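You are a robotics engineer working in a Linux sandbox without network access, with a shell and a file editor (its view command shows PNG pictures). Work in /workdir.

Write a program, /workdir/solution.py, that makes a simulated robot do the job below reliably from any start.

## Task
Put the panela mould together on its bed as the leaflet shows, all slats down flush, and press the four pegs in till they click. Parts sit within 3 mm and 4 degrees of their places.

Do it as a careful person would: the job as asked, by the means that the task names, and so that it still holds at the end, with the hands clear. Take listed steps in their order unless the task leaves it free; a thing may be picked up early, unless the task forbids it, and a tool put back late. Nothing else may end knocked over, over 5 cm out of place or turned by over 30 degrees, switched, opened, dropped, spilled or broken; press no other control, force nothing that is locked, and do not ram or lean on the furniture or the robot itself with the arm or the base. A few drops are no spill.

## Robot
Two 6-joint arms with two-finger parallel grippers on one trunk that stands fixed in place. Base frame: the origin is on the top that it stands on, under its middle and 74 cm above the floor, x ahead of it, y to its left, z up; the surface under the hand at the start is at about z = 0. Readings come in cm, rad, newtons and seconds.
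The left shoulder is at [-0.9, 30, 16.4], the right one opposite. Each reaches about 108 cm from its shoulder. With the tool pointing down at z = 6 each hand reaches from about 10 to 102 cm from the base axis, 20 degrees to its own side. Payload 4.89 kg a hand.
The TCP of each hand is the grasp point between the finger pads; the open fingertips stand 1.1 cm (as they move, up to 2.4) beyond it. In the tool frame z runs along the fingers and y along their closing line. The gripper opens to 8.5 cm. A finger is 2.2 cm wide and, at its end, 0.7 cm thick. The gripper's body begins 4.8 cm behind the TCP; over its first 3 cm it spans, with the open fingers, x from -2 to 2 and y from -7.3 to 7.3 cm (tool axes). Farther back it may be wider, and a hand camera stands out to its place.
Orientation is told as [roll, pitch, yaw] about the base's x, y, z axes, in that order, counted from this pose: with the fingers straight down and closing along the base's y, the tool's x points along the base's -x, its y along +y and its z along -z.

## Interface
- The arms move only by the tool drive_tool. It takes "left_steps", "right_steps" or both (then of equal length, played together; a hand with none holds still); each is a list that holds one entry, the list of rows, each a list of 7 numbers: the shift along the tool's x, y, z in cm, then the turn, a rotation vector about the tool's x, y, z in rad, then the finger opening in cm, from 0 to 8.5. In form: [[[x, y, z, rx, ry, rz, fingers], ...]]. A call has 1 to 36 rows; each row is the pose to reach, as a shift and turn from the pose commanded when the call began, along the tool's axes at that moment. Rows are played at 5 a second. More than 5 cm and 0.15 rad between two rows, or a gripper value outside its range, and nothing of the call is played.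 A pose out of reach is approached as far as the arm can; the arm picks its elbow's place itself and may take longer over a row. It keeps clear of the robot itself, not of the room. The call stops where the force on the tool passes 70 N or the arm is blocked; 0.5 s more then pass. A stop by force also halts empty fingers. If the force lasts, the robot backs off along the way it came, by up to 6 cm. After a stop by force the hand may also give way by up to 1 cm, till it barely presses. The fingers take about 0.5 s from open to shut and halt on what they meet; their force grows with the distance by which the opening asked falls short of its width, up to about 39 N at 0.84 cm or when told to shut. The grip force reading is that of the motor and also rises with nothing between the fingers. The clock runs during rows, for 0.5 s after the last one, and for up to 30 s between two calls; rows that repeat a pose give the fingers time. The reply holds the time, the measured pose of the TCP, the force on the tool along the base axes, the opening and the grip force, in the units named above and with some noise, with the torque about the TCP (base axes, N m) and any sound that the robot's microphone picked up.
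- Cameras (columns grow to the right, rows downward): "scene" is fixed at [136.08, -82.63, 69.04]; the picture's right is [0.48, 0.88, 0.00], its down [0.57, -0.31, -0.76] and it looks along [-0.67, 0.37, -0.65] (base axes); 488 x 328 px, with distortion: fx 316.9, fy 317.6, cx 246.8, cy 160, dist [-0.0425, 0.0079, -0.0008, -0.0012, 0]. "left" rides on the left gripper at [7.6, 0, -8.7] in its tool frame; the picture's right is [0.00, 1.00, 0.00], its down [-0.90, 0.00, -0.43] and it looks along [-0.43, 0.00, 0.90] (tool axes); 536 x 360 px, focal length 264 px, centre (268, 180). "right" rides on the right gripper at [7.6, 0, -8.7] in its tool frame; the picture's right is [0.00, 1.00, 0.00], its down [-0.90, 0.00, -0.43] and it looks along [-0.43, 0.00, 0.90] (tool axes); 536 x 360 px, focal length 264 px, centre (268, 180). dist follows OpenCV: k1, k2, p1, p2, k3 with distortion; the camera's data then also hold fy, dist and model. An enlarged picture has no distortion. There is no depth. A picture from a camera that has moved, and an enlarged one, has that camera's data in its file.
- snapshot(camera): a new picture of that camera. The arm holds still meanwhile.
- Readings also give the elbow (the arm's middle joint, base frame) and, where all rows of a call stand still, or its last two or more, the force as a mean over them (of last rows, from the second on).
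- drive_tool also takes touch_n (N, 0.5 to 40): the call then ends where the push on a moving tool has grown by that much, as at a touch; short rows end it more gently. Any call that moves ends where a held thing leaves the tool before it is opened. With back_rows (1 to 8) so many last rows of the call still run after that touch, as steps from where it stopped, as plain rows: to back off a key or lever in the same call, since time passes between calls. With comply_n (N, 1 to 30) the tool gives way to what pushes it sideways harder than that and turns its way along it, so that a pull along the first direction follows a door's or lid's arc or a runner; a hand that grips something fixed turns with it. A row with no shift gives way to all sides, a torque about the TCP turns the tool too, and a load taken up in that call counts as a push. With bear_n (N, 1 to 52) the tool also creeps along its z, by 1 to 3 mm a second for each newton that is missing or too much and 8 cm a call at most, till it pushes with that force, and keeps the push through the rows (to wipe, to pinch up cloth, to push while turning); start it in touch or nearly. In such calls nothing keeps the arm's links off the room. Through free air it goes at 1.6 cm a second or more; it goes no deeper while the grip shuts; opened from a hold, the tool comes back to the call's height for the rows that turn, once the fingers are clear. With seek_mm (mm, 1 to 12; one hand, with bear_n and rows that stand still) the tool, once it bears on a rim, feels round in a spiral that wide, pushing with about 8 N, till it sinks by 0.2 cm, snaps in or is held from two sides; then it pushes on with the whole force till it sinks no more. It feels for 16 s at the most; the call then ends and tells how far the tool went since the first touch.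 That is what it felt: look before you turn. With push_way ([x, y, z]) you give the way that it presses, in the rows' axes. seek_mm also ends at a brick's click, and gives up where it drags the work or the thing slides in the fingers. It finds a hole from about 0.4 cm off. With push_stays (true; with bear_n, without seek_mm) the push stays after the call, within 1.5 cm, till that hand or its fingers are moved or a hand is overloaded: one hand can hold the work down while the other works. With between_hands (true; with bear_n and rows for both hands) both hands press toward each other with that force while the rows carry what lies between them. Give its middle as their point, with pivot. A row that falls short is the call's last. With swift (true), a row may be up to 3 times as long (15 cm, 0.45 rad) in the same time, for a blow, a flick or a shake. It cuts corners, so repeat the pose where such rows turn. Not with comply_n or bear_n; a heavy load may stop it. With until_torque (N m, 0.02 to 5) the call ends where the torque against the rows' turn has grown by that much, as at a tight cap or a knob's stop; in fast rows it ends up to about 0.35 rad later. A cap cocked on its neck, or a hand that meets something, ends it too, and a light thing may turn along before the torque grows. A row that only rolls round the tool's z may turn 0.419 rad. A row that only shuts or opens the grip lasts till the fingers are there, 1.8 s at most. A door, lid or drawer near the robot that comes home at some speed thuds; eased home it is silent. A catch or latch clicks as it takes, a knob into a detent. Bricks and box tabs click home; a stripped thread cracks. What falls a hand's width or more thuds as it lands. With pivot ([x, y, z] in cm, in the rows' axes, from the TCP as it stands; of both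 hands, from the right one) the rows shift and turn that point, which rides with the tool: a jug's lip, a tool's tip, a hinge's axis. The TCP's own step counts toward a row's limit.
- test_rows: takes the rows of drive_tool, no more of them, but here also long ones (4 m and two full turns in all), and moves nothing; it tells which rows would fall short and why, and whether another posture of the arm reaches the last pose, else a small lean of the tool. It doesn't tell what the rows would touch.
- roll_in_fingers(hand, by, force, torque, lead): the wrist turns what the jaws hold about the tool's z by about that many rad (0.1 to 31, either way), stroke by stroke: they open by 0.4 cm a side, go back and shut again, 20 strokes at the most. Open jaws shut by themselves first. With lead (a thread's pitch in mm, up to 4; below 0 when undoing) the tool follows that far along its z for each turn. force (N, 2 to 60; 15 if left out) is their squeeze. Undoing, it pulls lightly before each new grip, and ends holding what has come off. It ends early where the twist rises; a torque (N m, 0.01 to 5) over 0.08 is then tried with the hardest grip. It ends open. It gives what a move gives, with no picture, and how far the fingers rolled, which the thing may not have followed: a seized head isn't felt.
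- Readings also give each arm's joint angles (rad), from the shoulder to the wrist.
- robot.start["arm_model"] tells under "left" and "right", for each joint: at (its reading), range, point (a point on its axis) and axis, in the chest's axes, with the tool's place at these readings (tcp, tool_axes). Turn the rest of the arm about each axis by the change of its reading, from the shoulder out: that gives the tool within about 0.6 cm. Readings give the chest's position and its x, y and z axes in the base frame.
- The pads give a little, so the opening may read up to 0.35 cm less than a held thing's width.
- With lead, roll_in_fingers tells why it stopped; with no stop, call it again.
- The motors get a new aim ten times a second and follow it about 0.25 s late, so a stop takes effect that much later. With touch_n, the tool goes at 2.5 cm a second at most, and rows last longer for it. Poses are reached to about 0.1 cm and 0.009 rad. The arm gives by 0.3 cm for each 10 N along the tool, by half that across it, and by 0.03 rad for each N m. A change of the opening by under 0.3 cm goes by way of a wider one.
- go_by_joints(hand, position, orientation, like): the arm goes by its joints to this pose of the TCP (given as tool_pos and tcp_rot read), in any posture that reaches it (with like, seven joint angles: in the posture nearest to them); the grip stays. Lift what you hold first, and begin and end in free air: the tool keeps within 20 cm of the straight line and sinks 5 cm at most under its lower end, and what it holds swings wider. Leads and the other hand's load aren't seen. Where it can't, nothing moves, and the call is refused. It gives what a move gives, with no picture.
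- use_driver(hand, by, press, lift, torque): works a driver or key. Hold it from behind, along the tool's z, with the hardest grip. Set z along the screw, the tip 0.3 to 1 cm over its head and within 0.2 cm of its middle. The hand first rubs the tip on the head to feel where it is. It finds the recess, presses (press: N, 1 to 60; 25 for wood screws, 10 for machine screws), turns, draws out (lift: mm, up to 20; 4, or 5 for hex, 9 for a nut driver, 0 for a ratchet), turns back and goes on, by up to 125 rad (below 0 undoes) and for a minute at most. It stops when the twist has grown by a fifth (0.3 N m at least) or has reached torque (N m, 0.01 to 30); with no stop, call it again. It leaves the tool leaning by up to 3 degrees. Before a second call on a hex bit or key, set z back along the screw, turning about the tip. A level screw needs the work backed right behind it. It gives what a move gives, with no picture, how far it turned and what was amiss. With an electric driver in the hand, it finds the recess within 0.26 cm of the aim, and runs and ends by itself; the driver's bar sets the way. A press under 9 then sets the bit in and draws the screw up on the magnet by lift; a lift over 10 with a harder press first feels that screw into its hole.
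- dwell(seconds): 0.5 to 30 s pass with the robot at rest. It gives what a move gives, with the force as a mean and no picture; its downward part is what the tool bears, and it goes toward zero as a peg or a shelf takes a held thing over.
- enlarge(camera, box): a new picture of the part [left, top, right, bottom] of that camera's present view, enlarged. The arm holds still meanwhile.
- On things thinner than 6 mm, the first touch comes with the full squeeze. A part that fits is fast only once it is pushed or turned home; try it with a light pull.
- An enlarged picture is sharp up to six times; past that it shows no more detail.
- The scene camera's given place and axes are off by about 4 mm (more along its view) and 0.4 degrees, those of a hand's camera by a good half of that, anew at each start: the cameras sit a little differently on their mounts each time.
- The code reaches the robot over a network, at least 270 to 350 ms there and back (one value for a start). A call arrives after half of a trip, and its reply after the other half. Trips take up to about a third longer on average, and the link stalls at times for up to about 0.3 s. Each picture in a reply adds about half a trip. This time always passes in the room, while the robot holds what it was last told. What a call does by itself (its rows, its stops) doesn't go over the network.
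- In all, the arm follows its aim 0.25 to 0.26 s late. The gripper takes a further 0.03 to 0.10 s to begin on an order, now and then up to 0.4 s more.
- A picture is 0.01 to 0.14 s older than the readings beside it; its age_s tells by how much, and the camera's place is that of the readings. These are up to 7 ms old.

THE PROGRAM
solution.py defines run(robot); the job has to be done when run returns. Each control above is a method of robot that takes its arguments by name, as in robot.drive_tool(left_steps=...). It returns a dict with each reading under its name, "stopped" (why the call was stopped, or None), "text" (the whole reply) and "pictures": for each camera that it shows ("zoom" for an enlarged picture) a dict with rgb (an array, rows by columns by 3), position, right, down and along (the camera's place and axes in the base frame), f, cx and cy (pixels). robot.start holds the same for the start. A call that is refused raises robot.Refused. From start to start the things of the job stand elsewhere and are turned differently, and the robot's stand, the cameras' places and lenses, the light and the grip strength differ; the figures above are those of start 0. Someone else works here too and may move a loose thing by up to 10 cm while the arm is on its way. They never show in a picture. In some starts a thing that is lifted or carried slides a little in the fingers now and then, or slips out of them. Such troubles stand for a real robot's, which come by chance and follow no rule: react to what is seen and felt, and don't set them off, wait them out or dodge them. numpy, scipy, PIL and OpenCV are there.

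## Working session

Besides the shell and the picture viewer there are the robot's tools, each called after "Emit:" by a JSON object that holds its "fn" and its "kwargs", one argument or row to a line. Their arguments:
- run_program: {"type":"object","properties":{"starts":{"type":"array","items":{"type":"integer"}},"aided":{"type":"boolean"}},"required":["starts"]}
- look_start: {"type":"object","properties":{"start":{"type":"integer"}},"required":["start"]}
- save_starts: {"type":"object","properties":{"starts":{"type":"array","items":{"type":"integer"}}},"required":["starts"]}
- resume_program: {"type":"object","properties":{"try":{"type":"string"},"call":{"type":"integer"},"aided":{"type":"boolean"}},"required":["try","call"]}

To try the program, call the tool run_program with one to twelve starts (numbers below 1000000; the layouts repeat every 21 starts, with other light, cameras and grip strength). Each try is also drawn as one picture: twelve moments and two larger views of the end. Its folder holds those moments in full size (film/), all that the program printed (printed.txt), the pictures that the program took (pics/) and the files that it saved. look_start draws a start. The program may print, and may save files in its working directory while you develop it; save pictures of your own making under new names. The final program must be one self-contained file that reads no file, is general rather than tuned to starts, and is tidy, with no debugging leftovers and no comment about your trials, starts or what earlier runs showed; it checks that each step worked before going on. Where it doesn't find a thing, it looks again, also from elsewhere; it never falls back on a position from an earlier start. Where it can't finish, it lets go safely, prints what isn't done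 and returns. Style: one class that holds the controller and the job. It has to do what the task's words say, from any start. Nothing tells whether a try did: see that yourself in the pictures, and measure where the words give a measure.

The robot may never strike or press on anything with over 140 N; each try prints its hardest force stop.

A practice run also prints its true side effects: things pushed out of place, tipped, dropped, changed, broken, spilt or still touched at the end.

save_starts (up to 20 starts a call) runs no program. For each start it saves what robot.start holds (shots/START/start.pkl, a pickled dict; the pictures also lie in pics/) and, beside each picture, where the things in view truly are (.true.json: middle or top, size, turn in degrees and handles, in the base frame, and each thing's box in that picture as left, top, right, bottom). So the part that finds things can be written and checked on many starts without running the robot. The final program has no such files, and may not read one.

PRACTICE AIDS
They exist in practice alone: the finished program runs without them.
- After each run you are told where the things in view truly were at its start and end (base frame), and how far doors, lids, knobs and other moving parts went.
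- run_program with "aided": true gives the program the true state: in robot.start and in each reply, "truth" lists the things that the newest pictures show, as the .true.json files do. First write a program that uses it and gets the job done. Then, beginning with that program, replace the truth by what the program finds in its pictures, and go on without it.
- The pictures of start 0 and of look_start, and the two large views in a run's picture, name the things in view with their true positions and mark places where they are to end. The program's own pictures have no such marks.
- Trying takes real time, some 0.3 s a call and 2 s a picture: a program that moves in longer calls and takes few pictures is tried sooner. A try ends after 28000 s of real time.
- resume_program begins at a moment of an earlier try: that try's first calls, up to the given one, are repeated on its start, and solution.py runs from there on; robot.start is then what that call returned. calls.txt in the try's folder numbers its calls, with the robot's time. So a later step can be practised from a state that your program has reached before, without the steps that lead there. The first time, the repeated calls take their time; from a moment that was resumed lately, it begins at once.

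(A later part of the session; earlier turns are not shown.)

```bash
cd /workdir && cat src/f_job.py
```

```text
# ---------------------------------------------------------------- the job

Trouble = RuntimeError  # a step did not go as planned
HANDS = ("left", "right")
OTHER = {"left": "right", "right": "left"}
ALONG_BENCH = -45 * DEG
BENCH = pose((12, 12, 0), turn(ALONG_BENCH * Z))  # x runs along the middle of the bench
HOVER = 4.5  # how far from a part the fingers stop before they slide onto it
SEATED = 0.25  # how far from its place a seated part may seem to be
SWEEPS = [(25 * DEG, 0), (80 * DEG, 8), (130 * DEG, -10)]  # slant to the bench's length, shift across it
REGRIP = 7.0  # what it costs to take a part by a grip that can't seat it


def slots_on(bed, watcher):
    """The parts' places, in the leaflet's order and the farthest from the watcher first. Counted up
    from its seat, a part enters at entry, is let go at release and is looked at from hover."""
    level, across, slots = BED_TOP + SLAT_HEIGHT / 2, turn(np.pi / 2 * Z), []
    for kind, places, entry, release, hover in (
            ("long slat", [pose((0, y, level)) for y in LONG_AT], 1.25, 0, 4.8),
            ("cross slat", [pose((x, 0, level), across) for x in CROSS_AT], SLAT_HEIGHT, 0, 4.8),
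            ("end beam", [pose((x, 0, level), across) for x in BEAM_AT], SLAT_HEIGHT, 0, 4.8),
            ("peg", [pose((x, y, BED_TOP + SLAT_HEIGHT + HEAD_HALF)) for x, y in product(BEAM_AT, HOLE_AT)], 5.0, 2.5, 6.3)):
        slots += [Record(kind=kind, pose=place, entry=entry, release=release, hover=hover, part=None, rise=0.0)
                  for place in sorted(bed @ places, key=lambda place: -norm(place[:3, 3] - watcher))]
    return slots


def misfit(kind, first, second):
    """How far apart the ends of a part are in two poses."""
    half = SHAPES[kind].half
    ends = [HEAD_HALF * Z, -PEG_TIP * Z] if kind == "peg" else CORNERS * half * (1, 0, 0.5)
    return norm(carry(first, ends) - carry(second, ends)).max()


class MouldJob:
    """Finds the parts, seats them one by one with the right hand and presses the pegs home.
    The left hand watches from the side, and holds a slat while the right one changes its grip."""

    def __init__(self, robot):
        self.robot = robot
        self.readings = dict(robot.start)
        self.cameras = {name: new_camera() for name in ("left", "right", "scene")}
        self.start_views = {}
        self.opening = dict.fromkeys(HANDS, WIDEST)
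        self.held = dict.fromkeys(HANDS)
        self.things, self.slots, self.spurned = [], [], []
        self.unknown = box((38, 200), (-200, 200), (0, 27))
        self.lost_at = None

    # ------------------------------------------------------------ readings and what is known

    def call(self, control, **arguments):
        try:
            reply = getattr(self.robot, control)(**arguments)
        except self.robot.Refused as refusal:
            raise Trouble(f"{control} was refused: {refusal}")
        self.readings.update(reply)
        for hand, held in self.held.items():
            if held:
                held.part.pose = self.tool(hand) @ inverse(held.grip)
        return reply

    def tool(self, hand):
        axes = Rotation.from_euler("xyz", self.readings[hand + "_tcp_rot"]).as_matrix() @ DOWN
        return pose(self.readings[hand + "_tool_pos"], axes)

    def width(self, hand):
        return float(np.clip(self.readings[hand + "_gripper_width"], 0, WIDEST))

    def fixture(self, kind):
        return next((thing for thing in self.things if thing.kind == kind), None)

    def besides(self, *some):
        return [thing for thing in self.things if all(thing is not one for one in some)]

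    def in_hand(self, hand):
        return self.held[hand] and self.held[hand].part

    def loose(self, kind):
        placed = [slot.part for slot in self.slots] + [self.in_hand(hand) for hand in HANDS]
        return [thing for thing in self.besides(*placed) if thing.kind == kind]

    def limb(self, hand):
        tool = self.tool(hand)
        return joined([arm_solid(hand, tool), moved(tool, hand_solid(round(self.width(hand), 1)))])

    def world(self, hand, *without):
        """What a hand has to keep clear of: all that stands about, and the floor."""
        standing, floor = worlds(self.besides(self.in_hand(hand), *without))
        return joined([standing, self.unknown, self.limb(OTHER[hand])]), floor

    def load(self, hand):
        held = self.held[hand]
        if held:
            return joined([hand_solid(held.width), moved(inverse(held.grip), SHAPES[held.part.kind].solid)])
        return hand_solid(self.opening[hand])

    # ------------------------------------------------------------ moving

    def drive(self, hand, path, **options):
        """Play poses of the tool as rows. Tells whether all were played."""
        for some in np.array_split([*path, path[-1]], len(path) // 22 + 1):
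            steps = inverse(self.tool(hand)) @ some
            rows = [[*map(float, (*step[:3, 3], *turn_of(step), self.opening[hand]))] for step in steps]
            stopped = self.call("drive_tool", **{hand + "_steps": [rows]}, **options)["stopped"]
            for holder, held in self.held.items():
                if held and (self.width(holder) < 0.4 or holder == hand and "left the tool" in (stopped or "")):
                    self.held[holder], self.lost_at = None, held.part.pose[:3, 3]
                    self.things = self.besides(held.part)
                    raise Trouble(f"a {held.part.kind} slipped out of the {holder} hand")
            if stopped:
                return False
        return True

    def slide(self, hand, goal, step=2.0, **options):
        return self.drive(hand, path_through(hand, [self.tool(hand), goal], step), **options)

    def go(self, hand, goal):
        world = joined([*self.world(hand), UNSEEN if hand == "left" else NOTHING])
        path = route(hand, self.tool(hand), goal, self.load(hand), world)
        if path is None:
            raise Trouble(f"there is no clear way for the {hand} hand")
        if not self.drive(hand, path) or norm((self.tool(hand) - goal)[:3, 3]) > 1:
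            raise Trouble(f"the {hand} hand did not get where it was going")

    def set_fingers(self, hand, opening):
        self.opening[hand] = min(opening, WIDEST)
        self.drive(hand, [self.tool(hand)])

    def let_go(self, hand, by=HOVER):
        held, self.held[hand] = self.held[hand], None
        self.set_fingers(hand, max(held.width, self.width(hand)) + 1.0)
        self.slide(hand, drawn_back(self.tool(hand), by))

    def grasp(self, hand, part, way):
        """Slide the open fingers onto a part and shut them; where that fails, draw back."""
        start = self.tool(hand)
        self.slide(hand, drawn_back(way.tool, 2.5), touch_n=6)
        if norm((self.tool(hand) - drawn_back(way.tool, 2.5))[:3, 3]) < 0.6:
            self.slide(hand, way.tool, 1.0, touch_n=6)
        if norm((self.tool(hand) - way.tool)[:3, 3]) < 0.45:
            self.set_fingers(hand, 0)
            if abs(self.width(hand) - way.width + 0.05) < 0.35:
                grip = way.grip @ inverse(way.tool) @ self.tool(hand)
                self.held[hand] = Record(part=part, grip=grip, width=way.width)
                return
            self.set_fingers(hand, way.opening)
        self.spurned.append(way.tool)
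        self.slide(hand, start)
        raise Trouble(f"the {hand} hand did not get hold of a {part.kind}")

    # ------------------------------------------------------------ looking

    def view(self, name, picture):
        view = make_view(picture, self.cameras[name], self.width(name) if name in HANDS else None)
        view.blocked = joined([self.limb(hand) for hand in HANDS if hand != name])
        return view

    def enlarged(self, name, middle, zoom):
        half = self.start_views[name].size / zoom / 2
        middle = np.clip(middle, half, self.start_views[name].size - half)
        frame = np.rint([*(middle - half), *(middle + half)]).astype(int).tolist()
        return self.view(name, self.call("enlarge", camera=name, box=frame)["pictures"]["zoom"])

    def close_up(self, name, points, margin):
        """A view from a camera as it stands, enlarged to the points and a margin round them."""
        plain = self.start_views[name]
        lens = Record(f=plain.f, centre=plain.centre,
                      pose=(self.tool(name) @ CAMERA if name in HANDS else plain.given) @ self.cameras[name].mount)
        pixels = np.clip(project(lens, points), 0, plain.size)
        per_cm = plain.f / norm(points.mean(axis=0) - lens.pose[:3, 3])
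        zoom = min(*(plain.size / (np.ptp(pixels, axis=0) + 2 * margin * per_cm)), 22 / per_cm, 6)
        return self.enlarged(name, (pixels.min(axis=0) + pixels.max(axis=0)) / 2, max(zoom, 1.05))

    def glance(self, kind, place):
        """Views of a thing from all the cameras that see some of it."""
        views = [self.close_up(name, carry(place, SHAPES[kind].outline[:150, 0]), 3) for name in self.cameras]
        return [view for view in views if shown(kind, place, view, NOTHING) > 0.15]

    def look_round(self, points, count, aways, margin):
        """Take the right hand's camera to several sides of the points."""
        self.set_fingers("right", WIDEST)
        views = []
        for tool in viewpoints(points.mean(axis=0), points, count, aways, self.tool("right"), self.load("right"),
                               joined(self.world("right", *self.things_at(points)))):
            with suppress(Trouble):
                self.go("right", tool)
                views.append(self.close_up("right", points, margin))
        return views

    def things_at(self, points):
        return [thing for thing in self.things
                if thing.kind in PARTS and np.median(distance(solid_of([thing]), points)) < 0.2]

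    def sweep(self, side, aside):
        """Pictures all along the bench, seen from one side (an angle to its length) and then from the other."""
        self.set_fingers("right", WIDEST)
        views = []
        for i, along in enumerate(spaced(24, 120, 12)):
            if not self.fixture("leaflet"):
                self.find_fixture("leaflet", views + list(self.start_views.values()))
            for away, dip, share in product((44, 36), (72, 60, 50), (1, 0.5)):
                with suppress(Trouble):
                    bearing = ALONG_BENCH + (-1) ** i * side * share
                    self.go("right", looking_at(carry(BENCH, (along, aside, 0)), away, bearing, dip * DEG))
                    views.append(self.enlarged("right", self.start_views["right"].size * (0.5, 0.44), 1.3))
                    break
        return views

    def find_fixture(self, kind, views):
        self.things += find(kind, 1, views, self.things)
        if self.fixture("leaflet") and len(self.unknown[0]):
            self.unknown = box((25, 200), (-200, 200), (0, 10))

    def take_in(self, views, kinds=PARTS, anyhow=False):
        """Bring what is known of the loose parts up to date with these views."""
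        for kind in kinds:
            doubtful = []
            for thing in self.loose(kind):
                others = solid_of(self.besides(thing))
                thing.fresh = sum(shown(kind, thing.pose, view, others) > 0.6 for view in views) > 1
                if thing.fresh:
                    thing.pose, thing.score = best_fit(kind, [thing.pose], views, others)
                    doubtful += [thing] * int(thing.score < SURE)
            self.things = self.besides(*doubtful)
            count = PARTS[kind] - sum(thing.kind == kind for thing in self.things)
            found = find(kind, count, views, self.things, anyhow) if count else []
            kept = []
            for thing in sorted(found + doubtful, key=lambda thing: -thing.score):
                if thing.score > FAINT and len(kept) < count and not overlaps(kind, thing.pose, solid_of(kept), 0.25):
                    thing.fresh = True
                    kept.append(thing)
            self.things += kept

    def survey(self):
        """Find the bed and the parts, and fit the cameras' mounts to them."""
        self.start_views = {name: self.view(name, self.robot.start["pictures"][name]) for name in self.cameras}
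        for hand in HANDS:
            self.slide(hand, raised(self.tool(hand), max(36 - self.tool(hand)[2, 3], 0)), 3.5)
        self.slide("left", pose((40, 36, 36), DOWN), 3.5)
        self.start_views["scene"] = self.view("scene", self.call("snapshot", camera="scene")["pictures"]["scene"])
        views = []
        for side, aside in SWEEPS:
            views += self.sweep(side, aside)
            for kind in ("leaflet", "bed", "rack"):
                if not self.fixture(kind):
                    self.find_fixture(kind, views)
            if self.fixture("bed") and self.fixture("rack"):
                break
        bed, rack = self.fixture("bed"), self.fixture("rack")
        if not bed or not rack:
            raise Trouble("the bed and the rack were not found")
        views += self.look_round(carry(bed.pose, SHAPES["bed"].outline[:150, 0]), 3, (33,), 1)
        calibrate(self.cameras["right"], [bed, rack], views, FLAT)
        self.take_in(views, ("end beam", "cross slat"))
        self.things += find("board", 1, views, self.things)
        self.take_in(views, ("long slat", "peg"))
        if leaflet := self.fixture("leaflet"):
            leaflet.pose = fit("leaflet", leaflet.pose, views, NOTHING, (1.6, 0.8, 0.4, 0.2))
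        self.unknown = NOTHING
        self.slots = slots_on(bed.pose, self.watch()[:3, 3])
        self.go("left", self.watch())
        for name in ("left", "scene"):
            fixtures = [bed, rack] + [board for board in [self.fixture("board")] if board]
            views = [self.close_up(name, carry(one.pose, SHAPES[one.kind].outline[:150, 0]), 2) for one in fixtures]
            for view in views:
                view.blocked = joined([view.blocked, solid_of(self.besides(*fixtures))])
            calibrate(self.cameras[name], fixtures, views, FIXED)

    def watch(self):
        """Where the left hand watches the bed from."""
        middle = self.fixture("bed").pose[:3, 3] + 6 * Z
        return looking_at(middle, 62, heading(middle - SHOULDER * MIRROR["left"]) - 45 * DEG, 25 * DEG)

    def look_for_lost(self):
        """Look for what has gone, round where it was last."""
        spot, self.lost_at = self.lost_at * (1, 1, 0) + 3 * Z, None
        points = spot + CORNERS * (14, 14, 1)
        views = self.look_round(points, 3, (30, 38), 4) + [self.close_up("scene", points, 4)]
        self.take_in(views, anyhow=True)

    def search(self, kind):
        for side, aside in SWEEPS[1:] + SWEEPS[:1]:
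            views = self.sweep(side, aside)
            for anyhow in (False, True):
                self.take_in(views, [kind], anyhow)
                if self.loose(kind):
                    return
        raise Trouble(f"no {kind} was found")

    def inspect(self, part):
        """Look closely at a part. Returns it as it is seen now."""
        points = carry(part.pose, SHAPES[part.kind].outline[:150, 0])
        views = self.look_round(points, 3, (22, 28, 35), 4) + [self.close_up("scene", points, 4)]
        for kinds, anyhow in ((PARTS, False), ([part.kind], True)):
            self.take_in(views, kinds, anyhow)
            seen = [thing for thing in self.loose(part.kind) if thing.fresh and thing.score > PLAIN - 0.05]
            if seen:
                return min(seen, key=lambda thing: norm(thing.pose[:3, 3] - points.mean(axis=0)))
        self.things, self.lost_at = self.besides(part), points.mean(axis=0)
        raise Trouble(f"a {part.kind} is not where it was")

    def measure_held(self, hand):
        """See how a part sits in the fingers now."""
        held = self.held[hand]
        views = self.glance(held.part.kind, held.part.pose)
        others = solid_of(self.besides(held.part))
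        place, score = fit_in_fingers(held.part.kind, self.tool(hand), held.grip, views, others)
        if score > FAINT:
            held.part.pose, held.grip = place, inverse(place) @ self.tool(hand)
        return score > FAINT

    # ------------------------------------------------------------ handling parts

    def way_to_pick(self, part, later):
        return best_pick(part, later, *self.world("right", part), self.spurned)

    def pick(self, part, later):
        """Take up a part, or the one like it that is seen in its place."""
        part = self.inspect(part)
        way = self.way_to_pick(part, later)
        if not way:
            part.tries += 1
            raise Trouble(f"the fingers can't get at a {part.kind}")
        self.opening["right"] = way.opening
        self.go("right", drawn_back(way.tool, HOVER))
        views = [self.close_up("right", carry(part.pose, SHAPES[part.kind].outline[:150, 0]), 3)]
        others = solid_of(self.besides(part))
        if agreement(part.kind, part.pose, views, others) < FAINT and not part.tries:
            part.tries += 1
            raise Trouble(f"a {part.kind} seems to have moved")
        part.tries += 1
        self.grasp("right", part, way)
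        self.slide("right", drawn_back(self.tool("right"), HOVER))

    def set_down(self, hand):
        """Lay what a hand holds on a free patch of a board."""
        held = self.held[hand]
        boards = [board for board in map(self.fixture, ("board", "rack")) if board]
        for tool in places_to_rest(hand, held, boards, self.world(hand))[:40:8]:
            try:
                self.go(hand, raised(tool, HOVER))
            except Trouble:
                if not self.held[hand]:
                    raise
            else:
                self.slide(hand, tool, 1.0, touch_n=4)
                self.let_go(hand)
                held.part.tries = 0
                return
        raise Trouble(f"there is no place to lay down a {held.part.kind}")

    def regrip(self, later):
        """Let the left hand hold the slat by its end and turn it upright, and take it again from above."""
        part, bed = self.in_hand("right"), self.fixture("bed")
        board = (self.fixture("board") or bed).pose[:3, 3]
        spots = np.array([board + share * (bed.pose[:3, 3] - board) for share in (0.3, 0, 0.6, 1)])
        ways = handovers(self.held["right"], spots, joined(worlds(self.besides(part))))
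        if not ways:
            raise Trouble(f"there is no way to hand over the {part.kind}")
        way = ways[0]
        self.go("right", way.offer)
        self.measure_held("right")
        way.opening = self.opening["left"] = way.width + 3
        self.go("left", drawn_back(part.pose @ way.grip, 6))
        self.measure_held("right")
        way.tool = part.pose @ way.grip
        self.grasp("left", part, way)
        self.let_go("right", 8)
        self.go("left", way.upright)
        self.take_from_left(later)
        self.opening["left"] = WIDEST
        self.go("left", self.watch())

    def take_from_left(self, later):
        part = self.in_hand("left")
        for look in range(2):
            self.measure_held("left")
            way = self.way_to_pick(part, later)
            if not way:
                raise Trouble(f"the fingers can't get at the {part.kind} in the left hand")
            self.opening["right"] = way.opening = way.width + 2.5
            self.go("right", drawn_back(way.tool, HOVER))
        self.grasp("right", part, way)
        self.let_go("left", 7)

    def seat_for(self, slot):
        """Which way round the held part best goes into the slot: its pose there, or None."""
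        held = self.held["right"]
        places = raised(slot.pose, slot.release) @ spins_of(slot.kind)
        tools = places @ held.grip
        costs = put_costs("right", tools, held.width, (0, 2, slot.hover - slot.release), joined(self.world("right")))
        costs += 0.3 * np.array([abs(stance("right", tool)[5] - stance("right", self.tool("right"))[5]) for tool in tools])
        if slot.kind == "peg":
            eye, tips = (self.tool("left") @ CAMERA)[:3, 3], carry(raised(slot.pose, slot.hover), [-2 * Z, -5 * Z])
            costs += [2 * hidden(moved(raised(tool, slot.hover - slot.release), self.load("right")), tips + 1.2 * unit(
                eye - tips), eye, -0.3).mean() - 1.5 * abs(tool[:3, 1] @ unit(eye - tips[0])) for tool in tools]
        fit_for_it = np.isfinite(costs.min()) and held.grip[2, 2] < -0.3 and abs(held.width - 2 * SHAPES[slot.kind].half[1]) < 0.01
        return places[costs.argmin()] if fit_for_it else None

    def insert(self, slot):
        """Bring the held part over its slot, see how it sits in the fingers, lower it in and let go."""
        held, place = self.held["right"], self.seat_for(slot)
        self.go("right", raised(place @ held.grip, slot.hover - slot.release + 1))
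        for attempt in range(4):
            before = held.part.pose
            if not self.measure_held("right"):
                raise Trouble(f"the {slot.kind} is not seen in the fingers")
            if misfit(slot.kind, before, held.part.pose) > 0.5:
                place = self.seat_for(slot)
                if place is None:
                    raise Trouble(f"the {slot.kind} has slid too far in the fingers")
                self.go("right", raised(place @ held.grip, slot.hover - slot.release))
                continue
            goal = place @ held.grip
            for rise in (slot.entry + 0.6, slot.entry + 0.5):
                self.slide("right", raised(goal, rise - slot.release), 1.0, touch_n=8)
            self.slide("right", raised(goal, -0.1), 1.0, touch_n=8)
            short = (self.tool("right") - goal)[2, 3] + slot.release
            if short < slot.entry - 0.7 or short < slot.entry + 0.2 and attempt:
                self.let_go("right")
                self.things = self.besides(held.part)
                return
            self.slide("right", raised(goal, slot.hover - slot.release))
        raise Trouble(f"the {slot.kind} did not go in")

    def press(self, spot, force):
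        """Press on a spot with the shut fingertips. Returns the height they end at, and whether it clicked."""
        tools = np.array([pose(spot + fingertip(0) * Z, turn(yaw * DEG * Z) @ DOWN) for yaw in range(-180, 180, 15)])
        costs = put_costs("right", raised(tools, 1.5), 0, (0, 3), joined(self.world("right")))
        costs += [0.3 * abs(stance("right", tool)[5] - stance("right", self.tool("right"))[5]) for tool in tools]
        self.slide("right", raised(self.tool("right"), 1))
        self.set_fingers("right", 0)
        tool = tools[costs.argmin()]
        self.go("right", raised(tool, 2.5))
        self.slide("right", raised(tool, 1.2))
        heard = ""
        if not self.slide("right", raised(tool, -2.6), 0.5, touch_n=3):
            self.drive("right", [self.tool("right")] * 8, bear_n=force)
            heard = self.readings["text"]
        height = self.tool("right")[2, 3] - fingertip(0)
        self.slide("right", raised(tool, 4))
        return height, "snap" in heard

    def look_into(self, slot):
        """See whether a part is in the slot, and note how far above its seat it stands."""
        views = self.glance(slot.kind, raised(slot.pose, 1))
        others = solid_of(self.besides(slot.part))
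        starts = [raised(slot.pose, rise) for rise in ((2, 0, 1, 3) if slot.kind == "peg" else (0, 1, 1.8, 3.6))]
        if slot.kind != "peg":
            starts += [raised(slot.pose, rise) @ pose(axes=turn(way * rise / SHAPES[slot.kind].half[0] * Y))
                       for rise, way in product((0.7, 1.8), (1, -1))]
        place, score = best_fit(slot.kind, starts, views, others)
        self.things = self.besides(slot.part)
        slot.rise = (place - slot.pose)[2, 3]
        level = raised(slot.pose, slot.rise) if slot.kind == "peg" else slot.pose
        slot.part = None
        if score > FAINT and misfit(slot.kind, level, place) < (0.5 if slot.kind == "peg" else SEATED) and slot.rise < 4:
            slot.part = Record(kind=slot.kind, pose=level, score=score)
            self.things.append(slot.part)
        return slot.part is not None

    def fill(self, slot):
        """One try at getting a part into a slot."""
        if not self.loose(slot.kind):
            self.search(slot.kind)
        later = seat_costs(slot.kind, slot, joined(self.world("right")))
        ways = [(self.way_to_pick(part, np.minimum(later, REGRIP)), part) for part in self.loose(slot.kind)]
        _, part = min(ways, key=lambda pair: (pair[0].cost if pair[0] else 20) + 3 * pair[1].tries)
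        self.pick(part, np.minimum(later, REGRIP))
        if self.seat_for(slot) is None:
            if slot.kind == "peg":
                return self.set_down("right")
            self.regrip(later)
        if self.seat_for(slot) is None:
            raise Trouble(f"the {slot.kind} can't be seated as it is held")
        self.insert(slot)
        if not self.look_into(slot):
            self.lost_at = slot.pose[:3, 3]
            raise Trouble(f"the {slot.kind} is not seen in its place")

    def recover(self, slot):
        """After trouble: empty the hands, and see where things have got to."""
        if self.held["left"] and not self.held["right"]:
            with suppress(Trouble):
                self.take_from_left(np.zeros(len(grips_of(self.in_hand("left").kind).costs)))
        for hand in HANDS:
            if self.held[hand]:
                self.set_down(hand)
        if norm((self.tool("left") - self.watch())[:3, 3]) > 1:
            self.opening["left"] = WIDEST
            self.go("left", self.watch())
        if self.lost_at is not None:
            if norm((self.lost_at - slot.pose[:3, 3])[:2]) < 5 and self.look_into(slot):
                self.lost_at = None
            else:
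                self.look_for_lost()

    def complete(self, slot):
        troubled = False
        for _ in range(14):
            try:
                if troubled:
                    self.recover(slot)
                    troubled = False
                if not slot.part:
                    self.fill(slot)
                if slot.part and slot.kind == "peg":
                    top = slot.pose[:3, 3] + HEAD_HALF * Z
                    height, clicked = self.press(top + slot.rise * Z, 25)
                    if abs(height - top[2]) > 0.3:
                        self.look_into(slot)
                        raise Trouble("the peg did not go home")
                    slot.part.pose = slot.pose
                if slot.part:
                    return
            except Trouble as trouble:
                print(f"Trying again: {trouble}.")
                troubled = True
        raise Trouble(f"a {slot.kind} could not be put in")

    def run(self):
        self.survey()
        for slot in self.slots:
            self.complete(slot)
        self.slide("right", raised(self.tool("right"), 12))


def run(robot):
    MouldJob(robot).run()
```

```bash
cd /workdir && cat dbg.py dev.py; ls; ls runs
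```

```text
# ================================================================ development only
import time as _time, pickle as _pickle, traceback as _tb
np.set_printoptions(precision=2, suppress=True, linewidth=200)
_S = Record(job=None, n=0, t0=_time.process_time(), pics=0, dumps=0, log=open('log.txt', 'w'))
def _say(*a):
    j = _S.job
    print('[%d|%.0f|%.0f]' % (_S.n, j.readings['time_s'], _time.process_time() - _S.t0), *a, file=_S.log, flush=True)
def _p(T): return '(%.2f %.2f %.2f|h%.1f t%.1f)' % (*T[:3, 3], heading(T[:3, 0]) / DEG, np.arccos(np.clip(T[2, 2], -1, 1)) / DEG)
def _things(ts): return ' '.join('%s%s%.2f' % (t.kind[:4], _p(t.pose), t.score) for t in ts)
def _dump(tag, views, **k):
    _S.dumps += 1
    d = dict(k, tag=tag, views=[dict(n=getattr(v, 'n', 0), name=v.name, pose=v.pose, given=v.given, blocked=v.blocked, opening=v.opening) for v in views],
             things=[dict(vars(t)) for t in _S.job.things], tints={n: c.tints[::7] for n, c in _S.job.cameras.items()} if tag == 'take_in' and _S.dumps < 12 else None)
    with open('dump.pkl', 'ab') as f: _pickle.dump(d, f)
    return '#%d' % _S.dumps
def _wrapm(name, after=None, before=None):
    f = getattr(MouldJob, name)
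    def g(self, *a, **k):
        _S.job = self
        b = before(self, *a, **k) if before else None
        try: r = f(self, *a, **k)
        except Trouble as e:
            if not getattr(e, 'told', 0): _say('  !!', name, e); e.told = 1
            raise
        if after: after(self, r, b, *a, **k)
        return r
    setattr(MouldJob, name, g)
def _wrapf(name, after):
    f = globals()[name]
    def g(*a, **k):
        r = f(*a, **k); after(r, *a, **k); return r
    globals()[name] = g
def _call(self, r, b, control, **k):
    _S.n += 1
    heard = [l for l in r['text'].split('\n') if 'heard' in l]
    if r['stopped'] or heard:
        h = 'left' if 'left_steps' in k else 'right'
        _say('   stop' if r['stopped'] else '   ', (r['stopped'] or '')[10:110], heard, _p(self.tool(h)), r[h + '_ft_force'], r[h + '_gripper_width'])
_wrapm('call', _call)
def _view(self, r, b, name, picture): r.n, r.name, r.opening = _S.n, name, self.width(name) if name in HANDS else None
_wrapm('view', _view)
_wrapm('take_in', lambda s, r, b, views, kinds=PARTS, anyhow=False: _say(' take_in', _dump('take_in', views, before=b), len(views), 'anyhow' * anyhow, _things(t for k in kinds for t in s.loose(k) if t.fresh), [len(s.loose(k)) for k in PARTS]),
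       lambda s, *a, **k: [dict(vars(t)) for t in s.things])
_wrapm('survey', lambda s, r, b: _say('survey', _things(t for t in s.things if t.kind in FIXTURES), *[(n, change_between(np.eye(4), c.mount) / (1, 1, 1, DEG, DEG, DEG)) for n, c in s.cameras.items()]))
_wrapm('fill', None, lambda s, slot: _say('FILL', slot.kind, _p(slot.pose)))
_wrapm('grasp', lambda s, r, b, hand, part, way: _say(' grasped', hand, 'w', s.width(hand), 'err', (s.tool(hand) - way.tool)[:3, 3], s.readings[hand + '_ft_force']),
       lambda s, hand, part, way: _say(' grasp', hand, _p(way.tool), 'w%.1f o%.1f' % (way.width, way.opening), 'cost%.1f gap%.2f tilt%.0f' % (way.cost, getattr(way, 'gap', 0), getattr(way, 'tilt', 0) / DEG), 'grip', _p(way.grip)))
_wrapm('let_go', None, lambda s, hand, by=0: _say(' let_go', hand, _p(s.held[hand].part.pose)))
_wrapm('press', lambda s, r, b, spot, f: _say(' press', spot, r))
for _n in ('set_down', 'regrip', 'recover', 'search', 'look_for_lost'): _wrapm(_n, None, lambda s, *a, _n=_n, **k: _say(_n.upper()))
for _n in ('go', 'inspect', 'pick', 'insert', 'take_from_left', 'complete'): _wrapm(_n)
_wrapf('fit_in_fingers', lambda r, kind, tool, grip, views, others: _say('  in hand', _dump('held', views, kind=kind, place=r[0], tool=tool, grip=grip), [v.name[0] for v in views], 'score %.2f' % r[1], 'slid', tool[:3, :3].T @ (r[0] - tool @ inverse(grip))[:3, 3], turn_of(inverse(tool) @ r[0] @ grip) / DEG))
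_glance = MouldJob.glance
def _g(self, kind, place):
    _S.last = _glance(self, kind, place); return _S.last
MouldJob.glance = _g
_wrapf('best_fit', lambda r, *a, **k: setattr(_S, 'fit', r))
_wrapm('look_into', lambda s, r, b, slot: _say(' look_into', _dump('into', _S.last, kind=slot.kind, place=_S.fit[0], slot=slot.pose), r, [v.name[0] for v in _S.last], 'score %.2f misfit %.2f' % (_S.fit[1], misfit(slot.kind, slot.pose, _S.fit[0])), slot.pose[:3, :3].T @ (_S.fit[0] - slot.pose)[:3, 3], turn_of(inverse(slot.pose) @ _S.fit[0]) / DEG))
_run = run
def run(robot):
    try: _run(robot)
    except Exception:
        _say('EXC', _tb.format_exc()); print(_tb.format_exc()[-300:])
    _say('END')
import json,glob,os,time,sys
for _f in sorted(glob.glob('/workdir/src/[a-e]_*.py')): exec(compile(open(_f).read(),_f,'exec'))
np.set_printoptions(precision=3,suppress=True,linewidth=160)
from pv import load,save,ortho
def pic(v): return dict(position=v.pose[:3,3],right=v.pose[:3,0],down=v.pose[:3,1],along=v.pose[:3,2],f=v.f,cx=v.centre[0]+.5,cy=v.centre[1]+.5,rgb=v.rgb)
def views_of(d,pat='*[te].png',opening=8.5,cam=None):
    cam=cam or new_camera()
    return [make_view(load(f),cam,opening=opening) for f in sorted(glob.glob(f'{d}/pics/{pat}')) if not os.path.basename(f).startswith('000')]
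NAMES={'panela mould bed':'bed','long slat board':'rack','cross slat board':'board','mould leaflet':'leaflet','locking peg':'peg'}
def truth(s): 
    T=json.load(open(f'/workdir/data/{s}/truth.json'))
    for t in T: t['kind']=NAMES.get(t['name'],t['name'])
    return [t for t in T if 'yaw' in t]
def fixture(t):
    c=np.array(t['centre'])*(1,1,0); y=t['yaw']*DEG
    if t['kind']=='bed': return pose(c,turn(y*Z))
    if t['kind']=='leaflet': return pose(c,turn(y*Z))@pose((0,-9.65,0))
    return pose(c,turn((y-np.pi/2)*Z))
def draw(v,things,k=2,col=(0,255,0)):
    I=cv2.resize(v.rgb,None,fx=k,fy=k,interpolation=cv2.INTER_CUBIC)
    c,_=cv2.findContours(cv2.resize(v.clear,None,fx=k,fy=k),0,1); cv2.drawContours(I,c,-1,(0,0,255))
    for t in things:
        s=seen_edges(v,t.kind,t.pose,solid_of(o for o in things if o is not t))
        for p in project(v,carry(t.pose,s[:,0])):
            cv2.circle(I,tuple(np.rint(((p+.5)*k-.5)*16).astype(int)),12,getattr(t,'col',col),-1,cv2.LINE_AA,4)
    return I
def grid(L,nc):
    h=max(i.shape[0] for i in L);w=max(i.shape[1] for i in L);W=np.zeros((h*((len(L)+nc-1)//nc),w*nc,3),np.uint8)
    for k,i in enumerate(L): W[(k//nc)*h:(k//nc)*h+i.shape[0],(k%nc)*w:(k%nc)*w+i.shape[1]]=i
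    return W
def reachable(hand,tools): return within_range(arm_at(hand,tools)[0])
__pycache__
base.py
col.pkl
data
dbg.py
dev.py
dims.py
ex.py
exp1.py
gt.pkl
gt.py
kin.py
lt.py
mk.sh
mkx.sh
mont.py
o1.txt
o2.txt
pics
plan.py
pv.py
runs
shots
solution.py
src
start0
t1.py
t10.py
t11.py
t12.py
t13.py
t2.py
t3.py
t4.py
t5.py
t6.py
t7.py
t8.py
t9.py
v
xp.py
003_start3
004_start5
005_start11
005_start4
006_start11
007_start0
007_start3
007_start8
008_start0
008_start1
008_start10
008_start11
008_start2
008_start3
008_start4
008_start5
008_start6
008_start7
008_start8
008_start9
009_start12
009_start13
009_start14
009_start15
009_start16
009_start17
009_start18
009_start19
009_start20
010_start14
011_start1
011_start15
012_start1
012_start15
```

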